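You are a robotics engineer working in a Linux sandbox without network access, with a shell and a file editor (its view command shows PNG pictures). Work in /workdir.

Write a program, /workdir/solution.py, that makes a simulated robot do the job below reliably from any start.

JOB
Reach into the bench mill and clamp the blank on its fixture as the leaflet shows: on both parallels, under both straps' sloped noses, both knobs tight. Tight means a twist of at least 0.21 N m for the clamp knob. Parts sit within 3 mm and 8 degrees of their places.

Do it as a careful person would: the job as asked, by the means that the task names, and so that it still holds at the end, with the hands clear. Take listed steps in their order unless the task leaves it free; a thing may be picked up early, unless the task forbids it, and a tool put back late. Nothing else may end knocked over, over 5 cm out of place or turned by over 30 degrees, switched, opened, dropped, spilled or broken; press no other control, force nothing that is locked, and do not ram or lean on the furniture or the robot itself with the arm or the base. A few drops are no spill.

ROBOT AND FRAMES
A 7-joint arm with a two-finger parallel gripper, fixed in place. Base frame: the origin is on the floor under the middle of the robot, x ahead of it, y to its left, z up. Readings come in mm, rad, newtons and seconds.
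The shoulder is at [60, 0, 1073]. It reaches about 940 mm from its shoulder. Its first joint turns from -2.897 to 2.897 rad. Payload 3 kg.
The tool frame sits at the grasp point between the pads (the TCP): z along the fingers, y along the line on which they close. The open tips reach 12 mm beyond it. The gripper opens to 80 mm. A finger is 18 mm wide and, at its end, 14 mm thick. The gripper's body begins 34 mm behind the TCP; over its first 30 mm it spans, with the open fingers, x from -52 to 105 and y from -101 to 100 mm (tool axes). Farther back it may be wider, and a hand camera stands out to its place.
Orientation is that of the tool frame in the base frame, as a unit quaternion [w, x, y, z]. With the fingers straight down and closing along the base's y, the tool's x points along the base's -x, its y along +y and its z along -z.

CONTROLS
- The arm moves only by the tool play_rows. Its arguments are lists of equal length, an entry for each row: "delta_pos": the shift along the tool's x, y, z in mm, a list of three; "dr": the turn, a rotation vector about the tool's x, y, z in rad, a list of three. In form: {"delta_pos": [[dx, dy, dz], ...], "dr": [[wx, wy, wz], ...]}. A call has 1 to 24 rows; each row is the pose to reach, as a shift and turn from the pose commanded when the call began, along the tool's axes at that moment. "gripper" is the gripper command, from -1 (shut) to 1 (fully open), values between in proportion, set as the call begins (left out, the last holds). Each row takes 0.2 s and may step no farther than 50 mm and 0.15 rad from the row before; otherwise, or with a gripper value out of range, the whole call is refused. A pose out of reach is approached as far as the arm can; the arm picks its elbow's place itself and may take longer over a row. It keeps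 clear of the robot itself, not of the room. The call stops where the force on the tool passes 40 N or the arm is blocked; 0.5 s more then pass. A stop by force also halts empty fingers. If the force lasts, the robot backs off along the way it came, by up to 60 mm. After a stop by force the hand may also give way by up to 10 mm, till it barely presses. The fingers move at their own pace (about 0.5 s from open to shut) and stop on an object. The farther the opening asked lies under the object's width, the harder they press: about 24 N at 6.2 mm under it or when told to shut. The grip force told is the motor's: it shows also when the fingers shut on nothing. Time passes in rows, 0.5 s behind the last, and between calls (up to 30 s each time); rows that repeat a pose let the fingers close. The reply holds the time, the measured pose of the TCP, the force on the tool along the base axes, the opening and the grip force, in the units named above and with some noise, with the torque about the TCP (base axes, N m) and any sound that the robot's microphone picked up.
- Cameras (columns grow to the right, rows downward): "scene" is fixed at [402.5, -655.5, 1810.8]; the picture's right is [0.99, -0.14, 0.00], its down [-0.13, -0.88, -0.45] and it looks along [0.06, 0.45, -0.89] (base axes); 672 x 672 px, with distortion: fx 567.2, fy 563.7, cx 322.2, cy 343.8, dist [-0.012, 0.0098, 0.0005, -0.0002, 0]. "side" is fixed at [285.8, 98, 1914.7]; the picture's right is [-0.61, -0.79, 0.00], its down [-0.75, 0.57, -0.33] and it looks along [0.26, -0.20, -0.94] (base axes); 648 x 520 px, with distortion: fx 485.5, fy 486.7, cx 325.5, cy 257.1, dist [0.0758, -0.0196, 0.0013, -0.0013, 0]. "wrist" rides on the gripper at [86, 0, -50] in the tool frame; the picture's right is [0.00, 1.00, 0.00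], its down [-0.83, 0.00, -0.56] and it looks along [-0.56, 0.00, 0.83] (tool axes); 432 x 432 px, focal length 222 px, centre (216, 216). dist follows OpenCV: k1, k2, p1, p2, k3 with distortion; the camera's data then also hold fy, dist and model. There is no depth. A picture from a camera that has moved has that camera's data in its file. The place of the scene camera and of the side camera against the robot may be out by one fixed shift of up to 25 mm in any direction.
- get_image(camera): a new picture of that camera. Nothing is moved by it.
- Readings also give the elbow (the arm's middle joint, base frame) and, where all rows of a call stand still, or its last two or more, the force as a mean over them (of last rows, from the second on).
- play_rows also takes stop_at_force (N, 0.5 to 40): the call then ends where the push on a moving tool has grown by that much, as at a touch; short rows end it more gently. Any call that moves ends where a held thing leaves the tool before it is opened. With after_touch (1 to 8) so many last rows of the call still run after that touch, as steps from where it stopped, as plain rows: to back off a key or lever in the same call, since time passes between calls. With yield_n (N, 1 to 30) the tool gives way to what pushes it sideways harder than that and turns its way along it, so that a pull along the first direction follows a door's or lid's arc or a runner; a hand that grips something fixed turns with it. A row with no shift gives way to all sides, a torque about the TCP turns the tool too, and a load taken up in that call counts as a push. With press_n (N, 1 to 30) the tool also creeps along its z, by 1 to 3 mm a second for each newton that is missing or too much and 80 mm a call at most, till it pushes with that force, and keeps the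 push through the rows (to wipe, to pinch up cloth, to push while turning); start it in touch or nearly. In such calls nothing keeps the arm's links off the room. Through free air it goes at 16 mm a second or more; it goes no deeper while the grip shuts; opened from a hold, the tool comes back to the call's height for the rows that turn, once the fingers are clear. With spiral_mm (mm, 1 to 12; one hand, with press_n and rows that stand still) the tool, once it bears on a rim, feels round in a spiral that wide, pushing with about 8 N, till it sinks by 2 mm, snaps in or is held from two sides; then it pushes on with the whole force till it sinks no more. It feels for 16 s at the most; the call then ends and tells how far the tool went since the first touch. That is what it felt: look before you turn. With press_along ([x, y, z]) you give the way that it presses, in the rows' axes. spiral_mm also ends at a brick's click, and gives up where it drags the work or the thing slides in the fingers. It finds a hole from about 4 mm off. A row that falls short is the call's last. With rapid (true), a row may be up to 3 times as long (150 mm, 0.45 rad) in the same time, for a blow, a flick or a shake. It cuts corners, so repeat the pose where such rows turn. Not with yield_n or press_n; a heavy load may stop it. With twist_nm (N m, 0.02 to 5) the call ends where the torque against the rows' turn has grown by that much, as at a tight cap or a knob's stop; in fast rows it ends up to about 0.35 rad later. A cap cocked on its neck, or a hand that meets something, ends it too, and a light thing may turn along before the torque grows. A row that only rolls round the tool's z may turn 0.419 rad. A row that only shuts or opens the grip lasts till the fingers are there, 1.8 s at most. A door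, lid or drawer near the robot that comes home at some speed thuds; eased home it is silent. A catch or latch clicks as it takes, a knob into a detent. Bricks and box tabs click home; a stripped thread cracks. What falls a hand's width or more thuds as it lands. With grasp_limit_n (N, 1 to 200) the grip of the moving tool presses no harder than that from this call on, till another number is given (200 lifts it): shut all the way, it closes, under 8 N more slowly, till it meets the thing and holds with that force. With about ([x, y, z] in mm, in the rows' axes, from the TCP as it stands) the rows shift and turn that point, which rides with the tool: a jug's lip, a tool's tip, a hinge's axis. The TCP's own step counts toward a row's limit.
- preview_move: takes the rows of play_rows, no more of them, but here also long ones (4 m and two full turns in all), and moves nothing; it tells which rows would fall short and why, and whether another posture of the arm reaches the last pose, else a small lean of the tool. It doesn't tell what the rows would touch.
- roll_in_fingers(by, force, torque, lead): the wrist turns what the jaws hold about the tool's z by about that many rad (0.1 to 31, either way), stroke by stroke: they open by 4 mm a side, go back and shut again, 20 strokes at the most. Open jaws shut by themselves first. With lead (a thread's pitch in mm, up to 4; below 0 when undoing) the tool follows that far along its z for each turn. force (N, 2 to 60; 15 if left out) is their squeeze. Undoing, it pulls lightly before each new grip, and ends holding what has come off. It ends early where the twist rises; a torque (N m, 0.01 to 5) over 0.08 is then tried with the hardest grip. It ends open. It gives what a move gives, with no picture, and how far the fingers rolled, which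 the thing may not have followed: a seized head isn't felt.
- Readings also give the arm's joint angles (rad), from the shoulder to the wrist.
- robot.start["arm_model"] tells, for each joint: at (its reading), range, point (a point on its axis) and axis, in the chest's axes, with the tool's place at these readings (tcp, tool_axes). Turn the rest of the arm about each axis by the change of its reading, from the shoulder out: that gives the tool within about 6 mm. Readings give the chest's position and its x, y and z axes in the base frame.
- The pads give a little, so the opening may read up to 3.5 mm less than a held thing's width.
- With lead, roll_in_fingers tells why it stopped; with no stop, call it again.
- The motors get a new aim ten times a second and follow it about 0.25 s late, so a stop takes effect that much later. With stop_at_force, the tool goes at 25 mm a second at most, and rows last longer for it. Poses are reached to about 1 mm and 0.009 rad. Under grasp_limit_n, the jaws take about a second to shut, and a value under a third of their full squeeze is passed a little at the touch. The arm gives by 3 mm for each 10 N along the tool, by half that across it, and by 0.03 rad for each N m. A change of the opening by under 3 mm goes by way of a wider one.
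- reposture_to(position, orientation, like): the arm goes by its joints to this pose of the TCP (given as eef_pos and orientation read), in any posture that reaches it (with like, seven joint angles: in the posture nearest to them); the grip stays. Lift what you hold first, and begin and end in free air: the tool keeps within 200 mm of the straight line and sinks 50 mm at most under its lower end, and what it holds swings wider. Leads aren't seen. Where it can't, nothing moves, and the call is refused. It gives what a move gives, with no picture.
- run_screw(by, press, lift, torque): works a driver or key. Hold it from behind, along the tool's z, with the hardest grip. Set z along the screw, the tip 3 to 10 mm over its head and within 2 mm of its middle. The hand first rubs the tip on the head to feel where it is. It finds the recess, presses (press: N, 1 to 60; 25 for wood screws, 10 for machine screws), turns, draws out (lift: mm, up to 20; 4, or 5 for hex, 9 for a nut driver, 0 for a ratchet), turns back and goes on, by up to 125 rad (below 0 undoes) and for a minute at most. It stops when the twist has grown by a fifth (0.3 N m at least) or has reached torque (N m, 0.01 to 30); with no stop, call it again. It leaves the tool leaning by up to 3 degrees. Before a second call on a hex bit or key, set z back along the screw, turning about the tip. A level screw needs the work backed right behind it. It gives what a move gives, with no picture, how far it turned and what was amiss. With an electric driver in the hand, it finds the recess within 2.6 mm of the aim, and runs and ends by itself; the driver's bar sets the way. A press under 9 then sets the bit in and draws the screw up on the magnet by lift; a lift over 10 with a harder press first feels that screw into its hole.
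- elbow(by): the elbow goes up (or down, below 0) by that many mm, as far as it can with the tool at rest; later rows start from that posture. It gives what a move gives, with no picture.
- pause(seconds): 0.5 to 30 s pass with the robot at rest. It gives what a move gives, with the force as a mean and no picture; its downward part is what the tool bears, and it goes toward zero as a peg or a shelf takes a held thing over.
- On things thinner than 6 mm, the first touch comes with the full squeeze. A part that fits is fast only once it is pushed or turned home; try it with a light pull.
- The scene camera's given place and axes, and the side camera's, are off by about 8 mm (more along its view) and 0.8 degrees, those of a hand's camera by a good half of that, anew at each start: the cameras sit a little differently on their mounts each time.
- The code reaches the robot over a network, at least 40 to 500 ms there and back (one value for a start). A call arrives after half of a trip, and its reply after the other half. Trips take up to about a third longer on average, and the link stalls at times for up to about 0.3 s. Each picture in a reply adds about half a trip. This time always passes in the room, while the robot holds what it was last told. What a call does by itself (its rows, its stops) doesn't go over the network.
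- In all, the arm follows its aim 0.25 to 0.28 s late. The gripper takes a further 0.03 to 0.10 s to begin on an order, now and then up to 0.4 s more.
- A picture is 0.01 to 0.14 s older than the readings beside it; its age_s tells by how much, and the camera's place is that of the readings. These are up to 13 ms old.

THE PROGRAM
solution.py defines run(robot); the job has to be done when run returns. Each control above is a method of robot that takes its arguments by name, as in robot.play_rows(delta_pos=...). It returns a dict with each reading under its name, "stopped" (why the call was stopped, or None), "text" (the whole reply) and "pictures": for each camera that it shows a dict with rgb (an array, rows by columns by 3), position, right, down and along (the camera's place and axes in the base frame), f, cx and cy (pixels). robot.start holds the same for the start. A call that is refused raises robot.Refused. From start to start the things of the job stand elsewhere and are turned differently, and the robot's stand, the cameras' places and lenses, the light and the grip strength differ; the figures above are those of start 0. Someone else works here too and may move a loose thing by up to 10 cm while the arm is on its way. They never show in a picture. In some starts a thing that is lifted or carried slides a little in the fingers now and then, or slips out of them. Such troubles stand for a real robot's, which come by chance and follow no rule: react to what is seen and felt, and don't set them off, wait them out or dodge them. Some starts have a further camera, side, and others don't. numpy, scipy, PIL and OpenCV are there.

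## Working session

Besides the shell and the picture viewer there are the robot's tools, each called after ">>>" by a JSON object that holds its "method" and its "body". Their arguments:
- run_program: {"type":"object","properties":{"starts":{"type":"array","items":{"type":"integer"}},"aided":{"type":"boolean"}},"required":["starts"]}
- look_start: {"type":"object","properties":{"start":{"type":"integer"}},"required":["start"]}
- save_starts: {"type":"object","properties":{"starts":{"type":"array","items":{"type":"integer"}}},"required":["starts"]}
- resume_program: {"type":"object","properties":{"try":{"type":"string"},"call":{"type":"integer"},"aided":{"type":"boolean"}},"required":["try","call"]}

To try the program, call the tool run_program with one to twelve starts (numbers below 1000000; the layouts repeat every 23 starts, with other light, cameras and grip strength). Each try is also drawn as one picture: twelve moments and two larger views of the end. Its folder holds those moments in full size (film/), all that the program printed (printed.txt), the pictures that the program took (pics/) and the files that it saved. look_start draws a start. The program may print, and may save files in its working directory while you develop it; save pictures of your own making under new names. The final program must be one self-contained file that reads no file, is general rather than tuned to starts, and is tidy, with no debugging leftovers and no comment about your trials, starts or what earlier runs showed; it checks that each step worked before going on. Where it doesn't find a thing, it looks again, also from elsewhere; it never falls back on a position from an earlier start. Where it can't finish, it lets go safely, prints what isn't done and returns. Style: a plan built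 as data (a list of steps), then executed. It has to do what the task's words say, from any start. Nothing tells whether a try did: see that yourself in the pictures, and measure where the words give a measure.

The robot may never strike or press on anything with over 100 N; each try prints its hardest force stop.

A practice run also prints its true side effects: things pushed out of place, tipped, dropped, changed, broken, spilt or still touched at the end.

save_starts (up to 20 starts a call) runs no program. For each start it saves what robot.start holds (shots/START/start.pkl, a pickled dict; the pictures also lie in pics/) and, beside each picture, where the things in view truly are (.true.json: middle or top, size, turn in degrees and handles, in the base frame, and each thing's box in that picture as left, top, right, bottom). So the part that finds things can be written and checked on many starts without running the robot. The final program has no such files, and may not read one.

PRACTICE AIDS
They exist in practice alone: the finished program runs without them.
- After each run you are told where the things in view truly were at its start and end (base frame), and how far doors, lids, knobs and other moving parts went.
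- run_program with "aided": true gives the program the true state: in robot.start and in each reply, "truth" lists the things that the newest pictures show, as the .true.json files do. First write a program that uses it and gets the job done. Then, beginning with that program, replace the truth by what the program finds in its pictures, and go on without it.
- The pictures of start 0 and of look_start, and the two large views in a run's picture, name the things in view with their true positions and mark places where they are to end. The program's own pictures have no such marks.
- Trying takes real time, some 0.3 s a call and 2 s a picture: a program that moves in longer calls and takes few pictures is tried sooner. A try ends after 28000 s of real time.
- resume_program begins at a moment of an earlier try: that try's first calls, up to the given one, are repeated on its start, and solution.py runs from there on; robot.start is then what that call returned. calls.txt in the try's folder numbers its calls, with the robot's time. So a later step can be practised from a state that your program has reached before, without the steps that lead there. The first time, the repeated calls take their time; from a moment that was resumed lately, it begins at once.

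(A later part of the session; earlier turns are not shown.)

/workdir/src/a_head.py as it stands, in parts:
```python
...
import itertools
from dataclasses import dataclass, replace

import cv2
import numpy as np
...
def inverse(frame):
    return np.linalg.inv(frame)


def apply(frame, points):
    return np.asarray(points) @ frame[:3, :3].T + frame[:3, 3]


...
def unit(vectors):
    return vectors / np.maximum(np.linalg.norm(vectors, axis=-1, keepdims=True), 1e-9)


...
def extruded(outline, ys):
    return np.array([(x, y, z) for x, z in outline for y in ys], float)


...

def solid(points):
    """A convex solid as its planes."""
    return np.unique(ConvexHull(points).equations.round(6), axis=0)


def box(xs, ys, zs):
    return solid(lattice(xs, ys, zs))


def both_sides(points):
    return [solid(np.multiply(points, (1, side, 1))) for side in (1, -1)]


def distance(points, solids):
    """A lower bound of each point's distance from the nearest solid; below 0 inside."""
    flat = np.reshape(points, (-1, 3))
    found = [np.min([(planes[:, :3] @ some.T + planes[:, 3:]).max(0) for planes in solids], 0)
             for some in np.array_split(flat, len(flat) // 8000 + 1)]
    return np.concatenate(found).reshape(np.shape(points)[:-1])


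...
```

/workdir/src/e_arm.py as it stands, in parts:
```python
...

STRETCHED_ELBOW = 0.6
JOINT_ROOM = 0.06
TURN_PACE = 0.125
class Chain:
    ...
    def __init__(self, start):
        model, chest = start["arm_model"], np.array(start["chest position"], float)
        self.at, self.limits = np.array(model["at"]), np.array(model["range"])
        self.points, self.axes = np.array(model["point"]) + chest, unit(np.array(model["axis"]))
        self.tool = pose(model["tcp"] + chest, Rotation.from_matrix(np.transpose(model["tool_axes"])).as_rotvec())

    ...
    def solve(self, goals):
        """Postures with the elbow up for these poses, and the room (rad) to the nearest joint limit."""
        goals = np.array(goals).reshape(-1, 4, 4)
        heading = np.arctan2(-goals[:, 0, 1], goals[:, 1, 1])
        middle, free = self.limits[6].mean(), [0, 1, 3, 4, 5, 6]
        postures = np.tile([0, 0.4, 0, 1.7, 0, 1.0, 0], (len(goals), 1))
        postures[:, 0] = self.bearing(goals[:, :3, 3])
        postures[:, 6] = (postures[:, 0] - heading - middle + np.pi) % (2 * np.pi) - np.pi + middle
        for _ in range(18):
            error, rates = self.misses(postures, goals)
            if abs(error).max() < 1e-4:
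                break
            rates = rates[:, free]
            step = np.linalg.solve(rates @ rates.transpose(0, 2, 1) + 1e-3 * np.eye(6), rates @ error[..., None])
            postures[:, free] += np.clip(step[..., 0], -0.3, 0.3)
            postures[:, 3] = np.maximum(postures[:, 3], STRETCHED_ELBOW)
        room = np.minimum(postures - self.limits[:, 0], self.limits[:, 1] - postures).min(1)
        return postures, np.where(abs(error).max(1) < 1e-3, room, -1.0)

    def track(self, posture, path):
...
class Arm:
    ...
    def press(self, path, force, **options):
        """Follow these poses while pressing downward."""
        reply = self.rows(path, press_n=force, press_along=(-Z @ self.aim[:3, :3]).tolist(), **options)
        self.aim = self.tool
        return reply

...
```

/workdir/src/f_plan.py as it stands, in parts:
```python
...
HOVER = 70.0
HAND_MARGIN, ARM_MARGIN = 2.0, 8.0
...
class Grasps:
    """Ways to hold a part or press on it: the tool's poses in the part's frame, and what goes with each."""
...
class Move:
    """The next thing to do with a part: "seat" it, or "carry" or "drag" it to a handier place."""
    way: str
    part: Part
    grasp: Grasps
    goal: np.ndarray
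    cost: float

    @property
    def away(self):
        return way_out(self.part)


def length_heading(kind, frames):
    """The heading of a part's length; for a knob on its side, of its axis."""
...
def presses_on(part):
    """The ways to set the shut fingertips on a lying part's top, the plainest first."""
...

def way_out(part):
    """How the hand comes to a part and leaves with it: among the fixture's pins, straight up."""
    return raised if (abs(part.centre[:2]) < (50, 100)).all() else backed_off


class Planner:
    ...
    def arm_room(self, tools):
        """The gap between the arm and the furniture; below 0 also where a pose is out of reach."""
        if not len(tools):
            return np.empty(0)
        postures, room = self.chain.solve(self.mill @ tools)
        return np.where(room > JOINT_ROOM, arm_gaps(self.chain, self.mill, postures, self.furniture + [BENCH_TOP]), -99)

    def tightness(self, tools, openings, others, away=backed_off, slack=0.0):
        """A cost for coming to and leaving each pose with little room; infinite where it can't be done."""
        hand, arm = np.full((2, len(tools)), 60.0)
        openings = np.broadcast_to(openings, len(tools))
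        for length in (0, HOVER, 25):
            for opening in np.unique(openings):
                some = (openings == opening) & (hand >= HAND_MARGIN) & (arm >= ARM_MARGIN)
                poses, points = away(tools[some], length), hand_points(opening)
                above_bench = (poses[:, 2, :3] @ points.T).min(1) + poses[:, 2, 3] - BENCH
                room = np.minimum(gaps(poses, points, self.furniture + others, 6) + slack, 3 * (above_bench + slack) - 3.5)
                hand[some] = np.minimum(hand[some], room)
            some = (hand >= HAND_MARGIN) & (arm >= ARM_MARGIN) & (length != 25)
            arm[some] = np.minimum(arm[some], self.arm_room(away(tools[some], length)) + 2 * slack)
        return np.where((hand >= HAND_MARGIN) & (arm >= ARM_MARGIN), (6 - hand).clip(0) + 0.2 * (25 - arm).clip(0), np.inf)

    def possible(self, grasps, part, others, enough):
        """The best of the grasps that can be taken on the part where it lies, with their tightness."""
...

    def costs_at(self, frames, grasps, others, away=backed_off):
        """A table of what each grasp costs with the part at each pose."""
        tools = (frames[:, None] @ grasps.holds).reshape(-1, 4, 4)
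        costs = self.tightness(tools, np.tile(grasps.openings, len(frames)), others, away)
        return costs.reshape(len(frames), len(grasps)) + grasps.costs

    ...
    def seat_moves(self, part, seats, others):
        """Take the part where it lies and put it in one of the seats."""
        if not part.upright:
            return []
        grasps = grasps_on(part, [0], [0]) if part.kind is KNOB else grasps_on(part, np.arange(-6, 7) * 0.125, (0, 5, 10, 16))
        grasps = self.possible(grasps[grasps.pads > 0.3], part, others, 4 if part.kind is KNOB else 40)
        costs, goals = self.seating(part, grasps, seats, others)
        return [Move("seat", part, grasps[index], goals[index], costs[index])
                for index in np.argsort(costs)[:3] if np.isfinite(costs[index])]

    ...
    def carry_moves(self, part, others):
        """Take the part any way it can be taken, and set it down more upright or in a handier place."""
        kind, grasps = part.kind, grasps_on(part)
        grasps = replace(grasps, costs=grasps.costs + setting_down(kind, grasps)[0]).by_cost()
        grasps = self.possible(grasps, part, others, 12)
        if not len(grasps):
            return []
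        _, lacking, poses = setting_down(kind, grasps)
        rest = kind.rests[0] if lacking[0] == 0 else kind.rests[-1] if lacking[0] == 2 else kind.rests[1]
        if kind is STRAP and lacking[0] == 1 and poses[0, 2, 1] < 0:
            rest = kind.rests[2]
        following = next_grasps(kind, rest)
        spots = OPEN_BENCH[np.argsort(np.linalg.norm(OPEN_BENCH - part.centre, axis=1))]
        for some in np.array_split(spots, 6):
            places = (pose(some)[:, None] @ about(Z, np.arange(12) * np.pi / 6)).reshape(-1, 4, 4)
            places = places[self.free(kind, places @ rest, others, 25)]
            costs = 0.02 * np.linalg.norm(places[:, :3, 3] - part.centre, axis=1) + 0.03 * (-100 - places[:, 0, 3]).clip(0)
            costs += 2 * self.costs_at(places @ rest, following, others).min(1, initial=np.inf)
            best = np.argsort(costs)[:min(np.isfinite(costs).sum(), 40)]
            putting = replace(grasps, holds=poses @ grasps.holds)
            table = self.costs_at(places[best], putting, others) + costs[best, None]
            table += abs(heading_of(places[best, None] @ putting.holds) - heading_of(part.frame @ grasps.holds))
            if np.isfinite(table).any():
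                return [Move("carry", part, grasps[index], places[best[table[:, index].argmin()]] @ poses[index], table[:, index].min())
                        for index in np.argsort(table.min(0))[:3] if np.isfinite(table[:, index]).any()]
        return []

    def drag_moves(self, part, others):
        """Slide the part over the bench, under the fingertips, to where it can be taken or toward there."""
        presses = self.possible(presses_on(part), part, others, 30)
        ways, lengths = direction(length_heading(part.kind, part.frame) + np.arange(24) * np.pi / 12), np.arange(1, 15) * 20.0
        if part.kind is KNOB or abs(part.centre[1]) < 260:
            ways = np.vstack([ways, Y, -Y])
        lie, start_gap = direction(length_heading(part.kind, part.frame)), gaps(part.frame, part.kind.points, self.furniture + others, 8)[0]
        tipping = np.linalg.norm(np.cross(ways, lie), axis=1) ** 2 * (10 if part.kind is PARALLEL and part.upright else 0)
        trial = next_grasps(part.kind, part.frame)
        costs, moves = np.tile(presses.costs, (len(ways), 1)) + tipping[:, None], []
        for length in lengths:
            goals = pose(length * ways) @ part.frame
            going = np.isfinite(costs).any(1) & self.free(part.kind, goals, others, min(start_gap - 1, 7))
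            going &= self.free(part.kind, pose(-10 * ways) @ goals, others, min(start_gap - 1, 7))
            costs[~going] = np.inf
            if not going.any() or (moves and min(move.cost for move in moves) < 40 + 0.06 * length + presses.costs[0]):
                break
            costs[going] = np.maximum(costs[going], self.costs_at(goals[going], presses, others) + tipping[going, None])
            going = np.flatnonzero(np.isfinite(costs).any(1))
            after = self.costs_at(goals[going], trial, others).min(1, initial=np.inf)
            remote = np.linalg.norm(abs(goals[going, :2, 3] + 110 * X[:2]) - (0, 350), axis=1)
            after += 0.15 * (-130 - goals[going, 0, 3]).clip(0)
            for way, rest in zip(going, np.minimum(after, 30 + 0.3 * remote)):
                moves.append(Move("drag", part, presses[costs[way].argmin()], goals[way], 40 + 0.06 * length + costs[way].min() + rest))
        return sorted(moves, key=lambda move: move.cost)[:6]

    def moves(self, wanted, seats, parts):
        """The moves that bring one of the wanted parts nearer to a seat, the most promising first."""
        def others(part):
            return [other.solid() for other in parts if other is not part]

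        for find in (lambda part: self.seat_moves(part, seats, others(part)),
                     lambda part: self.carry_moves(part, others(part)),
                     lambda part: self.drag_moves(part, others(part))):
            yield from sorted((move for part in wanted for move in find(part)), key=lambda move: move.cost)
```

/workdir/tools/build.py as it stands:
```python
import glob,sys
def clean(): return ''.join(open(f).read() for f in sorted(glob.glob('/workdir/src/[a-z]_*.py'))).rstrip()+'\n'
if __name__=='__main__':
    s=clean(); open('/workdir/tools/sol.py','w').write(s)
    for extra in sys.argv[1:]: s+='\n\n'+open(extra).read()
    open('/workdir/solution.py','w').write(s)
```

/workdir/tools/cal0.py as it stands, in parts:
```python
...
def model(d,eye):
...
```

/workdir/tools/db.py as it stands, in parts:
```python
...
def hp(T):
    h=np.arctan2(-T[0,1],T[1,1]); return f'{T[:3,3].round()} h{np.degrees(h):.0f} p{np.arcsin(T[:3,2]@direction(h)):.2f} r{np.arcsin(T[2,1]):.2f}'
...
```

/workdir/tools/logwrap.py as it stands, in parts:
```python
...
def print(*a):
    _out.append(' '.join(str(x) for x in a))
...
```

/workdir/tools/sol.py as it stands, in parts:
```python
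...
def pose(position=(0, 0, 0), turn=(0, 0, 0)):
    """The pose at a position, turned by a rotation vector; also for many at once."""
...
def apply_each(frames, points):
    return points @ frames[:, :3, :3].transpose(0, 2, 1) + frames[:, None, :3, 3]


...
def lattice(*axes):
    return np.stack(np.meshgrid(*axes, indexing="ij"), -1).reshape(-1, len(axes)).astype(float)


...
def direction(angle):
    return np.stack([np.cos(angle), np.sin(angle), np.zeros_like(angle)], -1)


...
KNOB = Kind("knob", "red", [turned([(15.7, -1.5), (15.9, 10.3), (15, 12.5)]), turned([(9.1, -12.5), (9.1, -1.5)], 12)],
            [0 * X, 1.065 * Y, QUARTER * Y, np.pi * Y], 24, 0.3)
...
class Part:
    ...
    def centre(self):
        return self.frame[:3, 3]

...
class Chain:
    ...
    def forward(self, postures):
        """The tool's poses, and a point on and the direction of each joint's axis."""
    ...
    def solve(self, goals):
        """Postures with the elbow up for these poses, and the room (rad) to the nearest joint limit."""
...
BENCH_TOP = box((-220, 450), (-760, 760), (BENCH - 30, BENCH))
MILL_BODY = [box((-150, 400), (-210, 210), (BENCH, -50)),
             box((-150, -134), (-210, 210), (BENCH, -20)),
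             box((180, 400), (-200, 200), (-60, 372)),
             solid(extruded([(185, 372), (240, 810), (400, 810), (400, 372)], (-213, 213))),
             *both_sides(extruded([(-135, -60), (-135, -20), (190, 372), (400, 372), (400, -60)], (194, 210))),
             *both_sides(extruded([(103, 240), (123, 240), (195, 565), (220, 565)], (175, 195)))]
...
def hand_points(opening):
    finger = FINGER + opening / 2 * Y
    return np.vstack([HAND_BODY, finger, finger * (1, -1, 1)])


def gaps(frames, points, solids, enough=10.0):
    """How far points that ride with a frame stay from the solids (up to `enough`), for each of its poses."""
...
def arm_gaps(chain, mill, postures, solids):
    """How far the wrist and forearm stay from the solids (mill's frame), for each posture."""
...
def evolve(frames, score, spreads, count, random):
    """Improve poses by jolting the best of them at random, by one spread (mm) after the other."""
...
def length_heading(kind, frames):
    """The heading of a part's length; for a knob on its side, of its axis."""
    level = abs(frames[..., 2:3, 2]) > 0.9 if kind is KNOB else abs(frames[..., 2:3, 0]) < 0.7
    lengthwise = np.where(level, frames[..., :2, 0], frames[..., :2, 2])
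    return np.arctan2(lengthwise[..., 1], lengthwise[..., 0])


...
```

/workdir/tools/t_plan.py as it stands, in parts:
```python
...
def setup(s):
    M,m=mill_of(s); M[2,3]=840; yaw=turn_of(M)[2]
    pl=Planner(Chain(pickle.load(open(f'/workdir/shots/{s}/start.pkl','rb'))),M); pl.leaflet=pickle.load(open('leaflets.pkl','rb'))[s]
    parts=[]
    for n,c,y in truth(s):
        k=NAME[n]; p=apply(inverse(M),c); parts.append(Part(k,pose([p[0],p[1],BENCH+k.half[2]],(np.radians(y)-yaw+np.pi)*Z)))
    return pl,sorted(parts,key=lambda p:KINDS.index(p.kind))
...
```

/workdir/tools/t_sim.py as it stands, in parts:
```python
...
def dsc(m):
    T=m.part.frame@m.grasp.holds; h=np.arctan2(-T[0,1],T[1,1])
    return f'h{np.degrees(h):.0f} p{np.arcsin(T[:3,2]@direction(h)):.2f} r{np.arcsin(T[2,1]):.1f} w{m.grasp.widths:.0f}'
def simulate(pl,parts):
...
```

View /workdir/view/a.png

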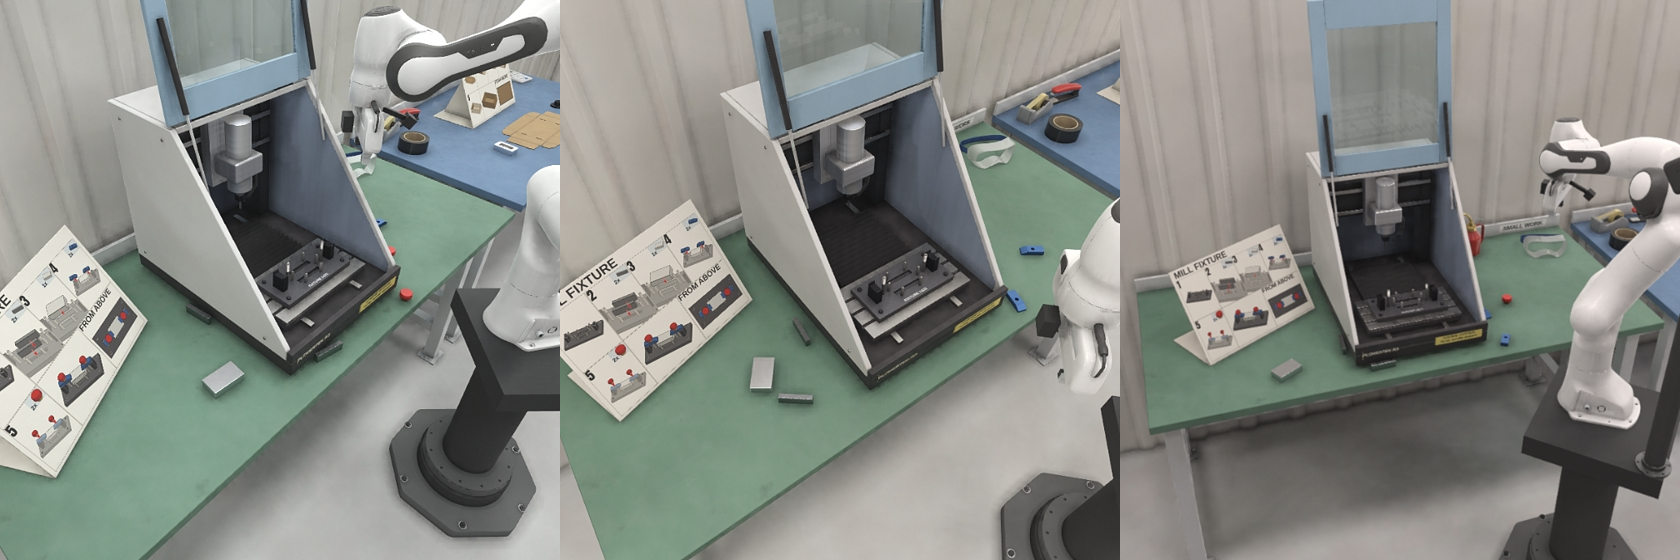

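```bash
cd /workdir/tools; export OMP_NUM_THREADS=1 OPENBLAS_NUM_THREADS=1; cat > /tmp/a.py <<'E'
from t_plan import *
R=Rotation.random(60000,np.random.default_rng(0)); T0=pose(turn=R.as_rotvec()); T0=T0[T0[:,2,2]<-0.15]
for s,c in ((8,(143,225)),(11,(73,247)),(16,(-32,221))):
    pl,parts=setup(s)
    p=min(parts,key=lambda p:np.linalg.norm(p.centre[:2]-c))
    for op in (0,80):
      for sx in (-34,):
        tips=lattice((-9,9),(-14-op/2,-op/2,op/2,14+op/2),[12])
        t=apply_each(T0,tips)
        for k in range(len(tips)):
            pass
        res=[]
        L=direction(length_heading(p.kind,p.frame)); L*=np.sign(L[0])
        spot=p.centre+sx*L+12*Z+3*Y
        for side in ((0,) if op==0 else (1,-1)):
            tt=t[:,tips[:,1]*side>=0]; low=tt[np.arange(len(tt)),tt[...,2].argmin(1)]
            T=pose(spot-low)@T0
            g=gaps(T,hand_points(op),pl.furniture+[BENCH_TOP],6); T=T[g>1]; g=g[g>1]
            Q,room=pl.chain.solve(pl.mill@T)
            err=np.linalg.norm(pl.chain.forward(Q)[0][:,:3,3]-(pl.mill@T)[:,:3,3],axis=1)
            a=arm_gaps(pl.chain,pl.mill,Q,pl.furniture+[BENCH_TOP])
            print(s,op,side,'hand ok',len(T),'reach',(room>0).sum(),'arm',((room>0)&(a>0)).sum(),'min err',err.min().round(1),'best gap',a[room>0].max(initial=-99).round())
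            for i in np.argsort(-np.where(room>0,a,-999-err))[:2]: print('     ',hp(T[i]),g[i].round(1),a[i].round(1),err[i].round(),Q[i].round(2))
E
PYTHONPATH=$PYTHONPATH:. timeout 500 python3 /tmp/a.py
```

```text
8 0 0 hand ok 69 reach 0 arm 0 min err 63.6 best gap -99.0
      [115. 228. -57.] h-81 p0.78 r0.43 1.3 -15.6 64.0 [ 0.19  1.46  0.    0.6  -0.77  1.65  2.68]
      [117. 228. -57.] h-83 p0.78 r0.34 1.5 -9.0 76.0 [ 0.18  1.43  0.    0.6  -0.7   1.74  2.62]
8 80 1 hand ok 167 reach 0 arm 0 min err 54.2 best gap -99.0
      [138. 260. -44.] h130 p-1.22 r-0.38 2.7 -24.9 54.0 [ 0.25  1.49  0.    0.6  -1.19  1.62 -0.7 ]
      [136. 249. -34.] h120 p-1.16 r-0.63 2.6 -28.1 65.0 [ 0.24  1.49  0.    0.63 -1.16  1.65 -0.37]
8 80 -1 hand ok 157 reach 0 arm 0 min err 0.0 best gap -99.0
      [132. 245. -29.] h-60 p1.01 r0.74 1.3 -19.0 0.0 [ 0.23  1.44  0.    0.6  -1.17  1.47  2.87]
      [140. 246. -34.] h-63 p0.95 r0.58 1.8 -3.8 21.0 [ 0.2   1.34  0.    0.72 -1.05  1.46  2.75]
11 0 0 hand ok 954 reach 2 arm 1 min err 0.0 best gap 3.0
      [ 42. 249. -56.] h-104 p0.31 r0.59 6.0 2.5 0.0 [-0.06  1.4   0.    0.6  -0.72  1.18 -3.35]
      [ 45. 262. -58.] h-107 p-0.01 r0.69 4.7 -3.3 0.0 [-0.11  1.17  0.    1.08 -0.95  0.7  -3.05]
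11 80 1 hand ok 1312 reach 44 arm 22 min err 0.0 best gap 13.0
      [ 58. 279. -29.] h131 p-1.06 r-0.75 1.3 12.6 0.0 [ 0.01  1.44  0.    0.64 -1.37  1.16 -0.33]
      [ 58. 289. -36.] h140 p-1.13 r-0.57 6.0 12.2 0.0 [ 0.01  1.46  0.    0.61 -1.38  1.12 -0.56]
11 80 -1 hand ok 1283 reach 13 arm 12 min err 0.0 best gap 19.0
      [ 49. 240. -23.] h-121 p0.14 r1.03 1.6 19.0 0.0 [-0.01  1.33  0.    0.75 -1.13  1.25 -2.81]
      [ 55. 244. -23.] h-106 p0.25 r0.99 6.0 17.7 0.0 [-0.04  1.24  0.    0.91 -1.18  1.1  -2.89]
16 0 0 hand ok 201 reach 9 arm 9 min err 0.0 best gap 51.0
      [-61. 230. -56.] h107 p-0.79 r-0.49 2.9 51.5 0.0 [ 0.37  1.27  0.    0.85 -0.8   1.52 -0.24]
      [-60. 228. -56.] h97 p-0.70 r-0.46 1.6 49.4 0.0 [ 0.35  1.32  0.    0.73 -0.68  1.58 -0.22]
16 80 1 hand ok 376 reach 15 arm 15 min err 0.0 best gap 59.0
      [-40. 238. -28.] h107 p-0.86 r-0.78 2.8 58.9 0.0 [ 0.39  1.34  0.    0.74 -0.99  1.6  -0.05]
      [-47. 230. -23.] h95 p-0.74 r-0.95 1.8 54.7 0.0 [ 0.4   1.29  0.    0.82 -1.01  1.62  0.19]
16 80 -1 hand ok 373 reach 12 arm 12 min err 0.0 best gap 56.0
      [-45. 231. -24.] h-83 p0.76 r0.91 2.6 55.7 0.0 [ 0.4   1.3   0.    0.8  -0.99  1.62 -3.  ]
      [-44. 229. -24.] h-87 p0.68 r0.90 2.3 50.8 0.0 [ 0.38  1.25  0.    0.88 -0.96  1.57 -2.96]
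```

```bash
cd /workdir/tools; export OMP_NUM_THREADS=1 OPENBLAS_NUM_THREADS=1; cat > /tmp/a.py <<'E'
from t_plan import *
import sol
rng=np.random.default_rng(0)
R=Rotation.random(60000,rng); T0=pose(turn=R.as_rotvec()); T0=T0[T0[:,2,2]<-0.1]
for s,c in ((8,(143,225)),(11,(73,247)),(16,(-32,221))):
    pl,parts=setup(s)
    p=min(parts,key=lambda p:np.linalg.norm(p.centre[:2]-c))
    L=direction(length_heading(p.kind,p.frame)); L*=np.sign(L[0])
    spot=p.centre-33*L+12*Z+2*Y
    for op,side in ((0,1),(80,1),(80,-1)):
        tips=lattice((-9,9),(side*op/2,side*(14+op/2)) if op else (-14,14),[12])
        def place(T):
            T=T.copy(); T[:,:3,3]=0
            tt=apply_each(T,tips); low=tt[np.arange(len(tt)),tt[...,2].argmin(1)]
            return pose(spot-low)@T
        def terms(T):
            T=place(T); g=gaps(T,hand_points(op),pl.furniture+[BENCH_TOP],6)
            out=np.full((len(T),4),-50.); out[:,0]=g; ok=g>-3
            Q,room=pl.chain.solve(pl.mill@T[ok]); F,pts,ax=pl.chain.forward(Q)
            err=np.linalg.norm(F[:,:3,3]-(pl.mill@T[ok])[:,:3,3],axis=1)
            out[ok,1]=arm_gaps(pl.chain,pl.mill,Q,pl.furniture+[BENCH_TOP])/4
            out[ok,2]=np.where(err>1,-err/5,(Q[:,3]-0.6)*30)
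            out[ok,3]=np.minimum(Q-pl.chain.limits[:,0],pl.chain.limits[:,1]-Q).min(1)*30
            return out
        B=evolve(T0,lambda T:terms(T).min(1),(4,3,2,1,0.5),1200,rng)[:1]
        T=place(B); Q=pl.chain.solve(pl.mill@T)[0]
        print(s,op,side,terms(B)[0].round(1),hp(T[0]),Q[0].round(2),[int(arm_gaps(pl.chain,pl.mill,Q,[x])[0]) for x in (pl.leaflet,BENCH_TOP,MILL_BODY[4])])
print(pl.chain.limits.T)
E
PYTHONPATH=$PYTHONPATH:. timeout 550 python3 /tmp/a.py
```

```text
8 0 1 [-1.6 -1.4 -0.3  9.5] [112. 223. -56.] h-91 p0.62 r0.63 [ 0.18  1.41  0.    0.6  -0.81  1.49 -3.3 ] [142, 83, -5]
8 80 1 [-2.7  2.  -2.7  5.4] [ 67. 227. -73.] h-96 p0.60 r0.29 [ 0.18  1.38  0.    0.6  -0.5   1.61 -3.47] [156, 90, 7]
8 80 -1 [-1.4  0.5 -5.9 10.8] [135. 224. -26.] h-92 p0.73 r0.84 [ 0.2   1.37  0.    0.63 -0.96  1.62 -3.16] [155, 108, 2]
11 0 1 [ 1.5  1.5  8.4 14. ] [ 40. 247. -57.] h-109 p0.21 r0.70 [-0.06  1.26  0.    0.88 -0.87  1.03 -3.11] [233, 96, 5]
11 80 1 [4.7 2.5 2.4 9.8] [ 63. 279. -32.] h131 p-0.97 r-0.65 [-0.01  1.4   0.    0.68 -1.29  1.08 -0.46] [228, 69, 9]
11 80 -1 [ 4.9  4.8 11.2 15.5] [ 54. 244. -22.] h-105 p0.24 r1.04 [-0.04  1.21  0.    0.97 -1.26  1.07 -2.82] [244, 96, 19]
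16 0 1 [ 2.7 14.1  3.2 10.9] [-61. 231. -57.] h111 p-0.88 r-0.47 [ 0.39  1.36  0.    0.71 -0.83  1.61 -0.33] [233, 72, 56]
16 80 1 [ 2.6 14.6  2.7 10.3] [-39. 247. -31.] h121 p-1.02 r-0.68 [ 0.41  1.39  0.    0.69 -1.07  1.6  -0.24] [232, 75, 65]
16 80 -1 [ 2.  14.1  2.1 10.7] [-45. 227. -23.] h-90 p0.71 r0.94 [ 0.4   1.37  0.    0.67 -0.97  1.7  -2.97] [236, 88, 56]
[[-2.86 -1.73 -2.86  0.1  -2.86 -0.58 -3.65]
 [ 2.86  1.73  2.86  3.04  2.86  3.12  2.08]]
```

```bash
cd /workdir; cp -r src /tmp/src_bak2; python3 - <<'E'
import re
def sub(f,a,b,n=1):
    s=open(f).read(); assert s.count(a)>=1,(f,a); open(f,'w').write(s.replace(a,b) if n==0 else s.replace(a,b,n))
f='src/e_arm.py'
sub(f,"STRETCHED_ELBOW = 0.6\n","STRETCHED_ELBOW = 0.5\n")
sub(f,"""        self.at, self.limits = np.array(model["at"]), np.array(model["range"])
""","""        self.at, self.limits = np.array(model["at"]), np.array(model["range"])
        self.limits[3, 0] = STRETCHED_ELBOW
""")
sub(f,'''and the room (rad) to the nearest joint limit."""''','''and the room (rad) to the nearest joint limit.

        For a pose out of reach the room is well below 0.
        """''')
sub(f,"""        return postures, np.where(abs(error).max(1) < 1e-3, room, -1.0)
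""","""        error = abs(error).max(1)
        return postures, np.where(error < 1e-3, room, -0.1 - 3 * error)
""")
f='src/f_plan.py'
sub(f,'''    goal: np.ndarray
    cost: float

    @property
    def away(self):
        return way_out(self.part)
''','''    goal: np.ndarray
    cost: float
    away: Callable
    slack: float = 0.0

    @property
    def tool(self):
        return self.part.frame @ self.grasp.holds
''')
sub('src/a_head.py',"from dataclasses import dataclass, replace\n","from dataclasses import dataclass, replace\nfrom typing import Callable\n")
sub(f,'''def way_out(part):''','''def along_wall(tools, length=HOVER):
    """The tool's poses drawn up and toward the mill's front, and a little away from its side."""
    return pose(length * unit(Z - X + 0.25 * Y * np.sign(tools[..., 1:2, 3]))) @ tools


def way_out(part):''')
sub(f,'''        """The gap between the arm and the furniture; below 0 also where a pose is out of reach."""''','''        """The gap between the arm and the furniture, or less where a joint is near its limit."""''')
sub(f,"""        return np.where(room > JOINT_ROOM, arm_gaps(self.chain, self.mill, postures, self.furniture + [BENCH_TOP]), -99)
""","""        return np.minimum(arm_gaps(self.chain, self.mill, postures, self.furniture + [BENCH_TOP]), ARM_MARGIN + 200 * (room - JOINT_ROOM))
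""")
sub(f,"self.arm_room(away(tools[some], length)) + 2 * slack)","self.arm_room(away(tools[some], length)) + 4 * slack)")
sub(f,'''    def costs_at(self, frames, grasps, others, away=backed_off):''','''    def costs_at(self, frames, grasps, others, away=backed_off, slack=0.0):''')
sub(f,"np.tile(grasps.openings, len(frames)), others, away)","np.tile(grasps.openings, len(frames)), others, away, slack)")
sub(f,"goals[index], costs[index])\n","goals[index], costs[index], way_out(part))\n")
sub(f,"@ poses[index], table[:, index].min())\n","@ poses[index], table[:, index].min(), way_out(part))\n")
sub(f,'''    def drag_moves(self, part, others):
        """Slide the part over the bench, under the fingertips, to where it can be taken or toward there."""
        presses = self.possible(presses_on(part), part, others, 30)
''','''    def leaning_press(self, part, others, opening):
        """The roomiest way that a random search finds to set one corner of a finger on a part's top."""
        top = apply(part.frame, part.kind.corners)[:, 2].max()
        tips = lattice((-9, 9), (-14 - opening / 2, 14 + opening / 2), [12])

        def tools_at(touches):
            corners = tips @ touches[:, :3, :3].transpose(0, 2, 1)
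            lowest = corners[np.arange(len(corners)), corners[..., 2].argmin(1)]
            return pose((top - touches[:, 2, 3:]) * Z - lowest) @ touches

        def room(touches):
            tools, under = tools_at(touches), touches[:, :3, 3] * (1, 1, 0) + (top - 5) * Z
            found = gaps(tools, hand_points(opening), self.furniture + others + [BENCH_TOP], 4)
            found = np.minimum(found, -0.5 - distance(apply(inverse(part.frame), under), part.kind.solids[:1]))
            near = found > -3
            found[near] = np.minimum(found[near], (self.arm_room(tools[near]) / 4).clip(-40))
            return np.where(near, found, found - 40)

        random = np.random.default_rng(0)
        spots = apply(part.frame, random.uniform(-0.9, 0.9, (30000, 3)) * part.kind.half)
        touches = pose(spots, Rotation.random(len(spots), random).as_rotvec())
        best = evolve(touches[touches[:, 2, 2] < -0.2], room, (6, 4, 3, 2, 1, 1, 0.5), 1500, random)[:1]
        return Grasps(inverse(part.frame) @ tools_at(best), np.zeros(1), np.full(1, opening), np.zeros(1), np.zeros(1)), room(best)[0]

    def far_drag_moves(self, part, others):
        """Draw out a part that lies where no plain pose of the hand gets at it."""
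        presses = sorted((self.leaning_press(part, others, opening) for opening in (0, 80)), key=lambda press: -press[1])
        return [move for press, room in presses if room > -1.5 for move in
                self.drags(part, press, others, raised if part.in_mill else along_wall, max(HAND_MARGIN + 0.3 - room, 0))]

    def drag_moves(self, part, others):
        return self.drags(part, self.possible(presses_on(part), part, others, 30), others, way_out(part))

    def drags(self, part, presses, others, away, slack=0.0):
        """Slide the part along, under the fingertips, to where it can be taken or toward there."""
''')
sub(f,"        if part.kind is KNOB or abs(part.centre[1]) < 260:\n            ways = np.vstack([ways, Y, -Y])\n","        ways = np.vstack([ways, -X, Y, -Y])\n")
sub(f,"self.costs_at(goals[going], presses, others) + tipping","self.costs_at(goals[going], presses, others, away, slack) + tipping")
sub(f,"40 + 0.06 * length + costs[way].min() + rest))","40 + 0.06 * length + costs[way].min() + rest, away, slack))")
sub(f,'''                     lambda part: self.drag_moves(part, others(part))):''','''                     lambda part: self.drag_moves(part, others(part)),
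                     lambda part: self.far_drag_moves(part, others(part))):''')
sub('tools/t_sim.py',"w{m.grasp.widths:.0f}'","w{m.grasp.openings:.0f}'+(f' SLACK{m.slack:.1f}' if m.slack else '')")
E
python3 tools/build.py tools/logwrap.py; cd tools;  export OMP_NUM_THREADS=1 OPENBLAS_NUM_THREADS=1; timeout 560 python3 t_sim.py "[8,11,16,7]" | cut -c1-400
```

```text
8: [d65 -164,95>-164,275 h180 p-1.14 r0.0 w0]p3 !!parallel [[143.0, 225.0]] b3 s3 [c32 -51,-242>-40,-400 h64 p0.50 r0.0 w38]s4 k3 [c28 -188,-194>-80,-320 h45 p0.38 r0.0 w37]k3 13s
11: p3 [d55 73,247>-55,344 h-130 p-0.19 r1.1 w80]p4 [d56 23,383>-68,342 h-0 p0.57 r0.0 w0]b1 s7 [d52 -159,-255>-120,-325 h30 p0.38 r0.0 w0]s5 k3 [c22 103,-266>40,-400 h-90 p-0.62 r0.0 w46]k3 12s
16: p18 [d58 -32,221>-164,269 h95 p-0.65 r-0.5 w0 SLACK0.0]p7 [d47 -104,409>-122,352 h45 p0.38 r0.0 w0]b0 [d50 -153,-272>-125,-326 h105 p0.19 r0.0 w0]s4 [d54 4,-267>-45,-331 h90 p0.00 r0.0 w0]s5 k3 [c28 199,-243>80,-400 h90 p0.63 r0.0 w46]k3 16s
7: p28 [d77 59,251>-125,328 h124 p-0.99 r-0.2 w0]p4 [d50 -15,470>-75,417 h75 p0.57 r0.0 w0]b2 s7 [d133 -175,-103>-196,-261 h-174 p-0.41 r0.4 w0]s10 k3 [c23 59,-260>-40,-320 h90 p0.63 r0.0 w46]k3 7s
```

```bash
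cd /workdir/tools; export OMP_NUM_THREADS=1 OPENBLAS_NUM_THREADS=1; cat > /tmp/a.py <<'E'
from t_plan import *
for s,c in ((8,(143,225)),(11,(73,247)),(16,(-32,221))):
    pl,parts=setup(s)
    p=min(parts,key=lambda p:np.linalg.norm(p.centre[:2]-c))
    for op in (0,80):
        t=time.time(); g,r=pl.leaning_press(p,[],op); T=p.frame@g.holds; Q,room=pl.chain.solve(pl.mill@T)
        H=hand_points(op); d=distance(apply(T[0],H),pl.furniture+[BENCH_TOP])
        print(s,op,round(r,1),hp(T[0]),Q[0].round(2),room.round(2),pl.arm_room(T).round(1),H[np.argsort(d)[:3]].round().tolist(),np.sort(d)[:3].round(1),f'{time.time()-t:.0f}s')
        if s==8:
            tool,points,axes=pl.chain.forward(Q); elbow, wrist, side = points[:, 3], points[:, 5], axes[:, 5]
            balls = [(tool[:, :3, 3] - back * tool[:, :3, 2], 48) for back in (135, 170, 205, 245)]
            balls += [(wrist + share * (elbow - wrist), 58) for share in (0, 0.5, 0.7, 0.9)]
            balls += [(wrist + share * (elbow - wrist) + out * side, 52) for share, out in ((0, 80), (0.15, 75), (0.33, 55))]
            print('    ',[(apply(inverse(pl.mill),c)[0].round().tolist(),int(distance(apply(inverse(pl.mill),c),pl.furniture)[0]-r)) for c,r in balls])
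E
PYTHONPATH=$PYTHONPATH:. timeout 550 python3 /tmp/a.py
```

```text
8 0 -35.2 [124. 230. -56.] h-82 p0.65 r0.51 [ 0.17  1.46  0.    0.5  -0.78  1.46  2.76] [-0.68] [-140.8] [[-52.0, -26.0, -46.0], [-52.0, -13.0, -46.0], [-52.0, 0.0, -46.0]] [-1.5  0.2  1.8] 2s
     [([60.0, 303.0, 37.0], 45), ([44.0, 323.0, 62.0], 64), ([27.0, 342.0, 86.0], 83), ([8.0, 363.0, 114.0], 105), ([-17.0, 271.0, 115.0], 2), ([-129.0, 114.0, 150.0], 45), ([-174.0, 51.0, 164.0], 82), ([-218.0, -12.0, 178.0], 120), ([-76.0, 286.0, 63.0], 24), ([-105.0, 238.0, 77.0], -13), ([-131.0, 178.0, 102.0], 23)]
8 80 -5.7 [158. 231. -21.] h-93 p0.48 r1.07 [ 0.17  1.29  0.    0.85 -1.21  1.31 -2.88] [0.35] [-23.] [[-52.0, 26.0, -46.0], [-52.0, 13.0, -46.0], [-52.0, 0.0, -46.0]] [-2.3 -2.  -1.7] 2s
     [([56.0, 298.0, 36.0], 39), ([29.0, 315.0, 51.0], 57), ([3.0, 332.0, 65.0], 74), ([-27.0, 352.0, 82.0], 94), ([-26.0, 259.0, 105.0], -8), ([-132.0, 109.0, 174.0], 63), ([-175.0, 49.0, 201.0], 99), ([-218.0, -11.0, 228.0], 142), ([-72.0, 243.0, 42.0], -19), ([-101.0, 199.0, 67.0], -22), ([-128.0, 149.0, 107.0], 23)]
11 0 1.7 [ 39. 248. -56.] h-103 p0.27 r0.69 [-0.06  1.26  0.    0.89 -0.87  1.03 -3.18] [0.39] [7.] [[21.0, -101.0, -36.0], [14.0, -101.0, -36.0], [7.0, -101.0, -36.0]] [1.8 3.2 4.7] 2s
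11 80 3.5 [ 57. 288. -37.] h142 p-1.18 r-0.55 [ 0.02  1.48  0.    0.59 -1.41  1.14 -0.57] [0.09] [13.8] [[-21.0, 101.0, -36.0], [-23.0, 102.0, -46.0], [-31.0, 103.0, -70.0]] [5.7 6.9 8. ] 2s
16 0 2.3 [-62. 227. -56.] h95 p-0.65 r-0.52 [ 0.35  1.24  0.    0.88 -0.7   1.49 -0.11] [0.38] [46.4] [[9.0, 14.0, 12.0], [9.0, 9.0, 12.0], [9.0, 5.0, 12.0]] [2.3 2.6 2.9] 2s
16 80 3.0 [-35. 246. -33.] h116 p-0.95 r-0.61 [ 0.39  1.43  0.    0.59 -0.99  1.62 -0.31] [0.09] [14.2] [[9.0, 54.0, 12.0], [9.0, 49.0, 12.0], [21.0, 101.0, -36.0]] [3.  4.7 4.9] 2s
```

```bash
cd /workdir; cat > tools/ed.py <<'E'
def sub(f,a,b,n=1):
    f='/workdir/'+f; s=open(f).read(); assert s.count(a)>=1,(f,a[:80]); open(f,'w').write(s.replace(a,b) if n==0 else s.replace(a,b,n))
def between(f,a,b,new):
    f='/workdir/'+f; s=open(f).read(); i=s.index(a); j=s.index(b,i) if b else len(s); open(f,'w').write(s[:i]+new+s[j:])
E
PYTHONPATH=$PYTHONPATH:tools python3 - <<'E'
from ed import *
sub('src/e_arm.py',"-0.1 - 3 * error","-0.07 - error")
sub('src/f_plan.py',"(self.arm_room(tools[near]) / 4).clip(-40))","self.arm_room(tools[near]) / 4)")
sub('src/f_plan.py',"(6, 4, 3, 2, 1, 1, 0.5), 1500","np.geomspace(5, 0.4, 14), 1500")
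sub('src/a_head.py','''def both_sides(points):
    return [solid(np.multiply(points, (1, side, 1))) for side in (1, -1)]
''','''def both_sides(points):
    return [solid(np.multiply(points, (1, side, 1))) for side in (1, -1)]


def side_wall(outline, ys):
    """The walls with this outline on both sides. A slight chamfer makes distances from their edges truer."""
    outline = np.array(outline, float)
    return both_sides(np.vstack([extruded(outline, ys), extruded(outline + (-0.07, 0.07), np.add(ys, (0.1, -0.1)))]))
''')
E
grep -n "both_sides(extruded" src/e_arm.py; cd tools; python3 - <<'E'
import numpy as np
from scipy.spatial import ConvexHull
o=np.array([(-135, -60), (-135, -20), (190, 372), (400, 372), (400, -60)],float)
P=np.array([(x,y,z) for x,z in o for y in (194,210)]+[(x,y,z) for x,z in o[1:3]+(-.077,.064) for y in (194.1,209.9)])
print(np.unique(ConvexHull(P).equations.round(3),axis=0))
E
```

```text
86:             *both_sides(extruded([(-135, -60), (-135, -20), (190, 372), (400, 372), (400, -60)], (194, 210))),
87:             *both_sides(extruded([(103, 240), (123, 240), (195, 565), (220, 565)], (175, 195)))]
[[-1.00000e+00  0.00000e+00 -2.00000e-03 -1.35115e+02]
 [-7.92000e-01 -6.10000e-01 -0.00000e+00  1.13940e+01]
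 [-7.92000e-01  6.10000e-01 -0.00000e+00 -2.35084e+02]
 [-7.70000e-01  0.00000e+00  6.38000e-01 -9.12620e+01]
 [-5.44000e-01 -7.08000e-01  4.51000e-01  7.28430e+01]
 [-5.44000e-01  7.08000e-01  4.51000e-01 -2.13006e+02]
 [ 0.00000e+00 -1.00000e+00 -0.00000e+00  1.94000e+02]
 [ 0.00000e+00 -5.39000e-01  8.42000e-01 -2.08749e+02]
 [ 0.00000e+00  0.00000e+00 -1.00000e+00 -6.00000e+01]
 [ 0.00000e+00  0.00000e+00  1.00000e+00 -3.72122e+02]
 [-0.00000e+00  5.39000e-01  8.42000e-01 -4.26526e+02]
 [ 0.00000e+00  1.00000e+00  0.00000e+00 -2.10000e+02]
 [ 1.00000e+00  0.00000e+00  0.00000e+00 -4.00000e+02]]
```

```bash
cd /workdir; PYTHONPATH=$PYTHONPATH:tools python3 - <<'E'
from ed import *
between('src/a_head.py','def both_sides','def distance','''def both_sides(points, bevels=()):
    return [solid(points, bevels) * (1, side, 1, 1) for side in (1, -1)]


''')
between('src/a_head.py','def solid(','def box(','''def solid(points, bevels=()):
    """A convex solid as its planes. Planes with the normals in `bevels` make distances from its edges truer."""
    planes = np.unique(ConvexHull(points).equations.round(6), axis=0)
    return np.vstack([planes, *([*normal, -(points @ normal).max()] for normal in bevels)])


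''')
sub('src/e_arm.py',"(400, 372), (400, -60)], (194, 210))),","(400, 372), (400, -60)], (194, 210)),\n                         bevels=lattice([-0.544], (-0.707, 0.707), [0.451])),")
E
python3 tools/build.py tools/logwrap.py; cd tools; export OMP_NUM_THREADS=1 OPENBLAS_NUM_THREADS=1;PYTHONPATH=$PYTHONPATH:. timeout 550 python3 /tmp/a.py
```

```text
8 0 0.5 [109. 226. -56.] h-90 p0.62 r0.57 [ 0.18  1.44  0.    0.53 -0.76  1.51 -3.37] [0.03] [2.8] [[-52.0, 26.0, -46.0], [-52.0, 13.0, -46.0], [-52.0, 0.0, -46.0]] [0.5 0.6 0.6] 3s
     [([50.0, 305.0, 37.0], 46), ([35.0, 325.0, 61.0], 67), ([19.0, 346.0, 85.0], 87), ([2.0, 369.0, 112.0], 110), ([-25.0, 277.0, 117.0], 9), ([-135.0, 118.0, 155.0], 59), ([-178.0, 55.0, 170.0], 87), ([-222.0, -9.0, 185.0], 126), ([-85.0, 292.0, 66.0], 29), ([-114.0, 243.0, 81.0], 5), ([-139.0, 183.0, 107.0], 31)]
8 80 -0.5 [130. 226. -22.] h-92 p0.58 r1.01 [ 0.2   1.28  0.    0.85 -1.12  1.42 -2.92] [0.35] [-2.] [[-52.0, 26.0, -46.0], [-52.0, 13.0, -46.0], [-52.0, 0.0, -46.0]] [-0.4 -0.2  0. ] 2s
     [([37.0, 304.0, 38.0], 45), ([13.0, 324.0, 53.0], 65), ([-12.0, 344.0, 69.0], 85), ([-39.0, 366.0, 86.0], 108), ([-45.0, 274.0, 111.0], 5), ([-147.0, 120.0, 178.0], 72), ([-187.0, 58.0, 204.0], 112), ([-228.0, -4.0, 231.0], 144), ([-95.0, 261.0, 50.0], 0), ([-122.0, 216.0, 73.0], -1), ([-147.0, 163.0, 113.0], 41)]
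11 0 -2.3 [ 55. 261. -58.] h-62 p0.48 r0.28 [-0.09  1.46  0.    0.5  -0.6   1.1   2.1 ] [-0.03] [-9.4] [[-21.0, -101.0, -36.0], [-31.0, -103.0, -70.0], [-23.0, -102.0, -46.0]] [-2.3 -1.5 -1.5] 3s
11 80 4.0 [ 67. 248. -23.] h-124 p-0.04 r1.02 [-0.05  1.29  0.    0.83 -1.2   1.07 -2.74] [0.33] [16.2] [[-52.0, 26.0, -46.0], [-21.0, 101.0, -36.0], [-21.0, -101.0, -36.0]] [6.8 6.9 8.7] 3s
16 0 3.2 [-61. 232. -57.] h111 p-0.89 r-0.46 [ 0.39  1.4   0.    0.64 -0.83  1.65 -0.35] [0.14] [24.5] [[9.0, 14.0, 12.0], [-21.0, 101.0, -36.0], [21.0, 80.0, -36.0]] [3.3 3.8 3.9] 3s
16 80 3.1 [-40. 247. -31.] h120 p-1.02 r-0.68 [ 0.41  1.41  0.    0.65 -1.06  1.62 -0.25] [0.15] [25.1] [[9.0, 54.0, 12.0], [21.0, 101.0, -36.0], [9.0, 49.0, 12.0]] [3.1 3.8 4.9] 3s
```

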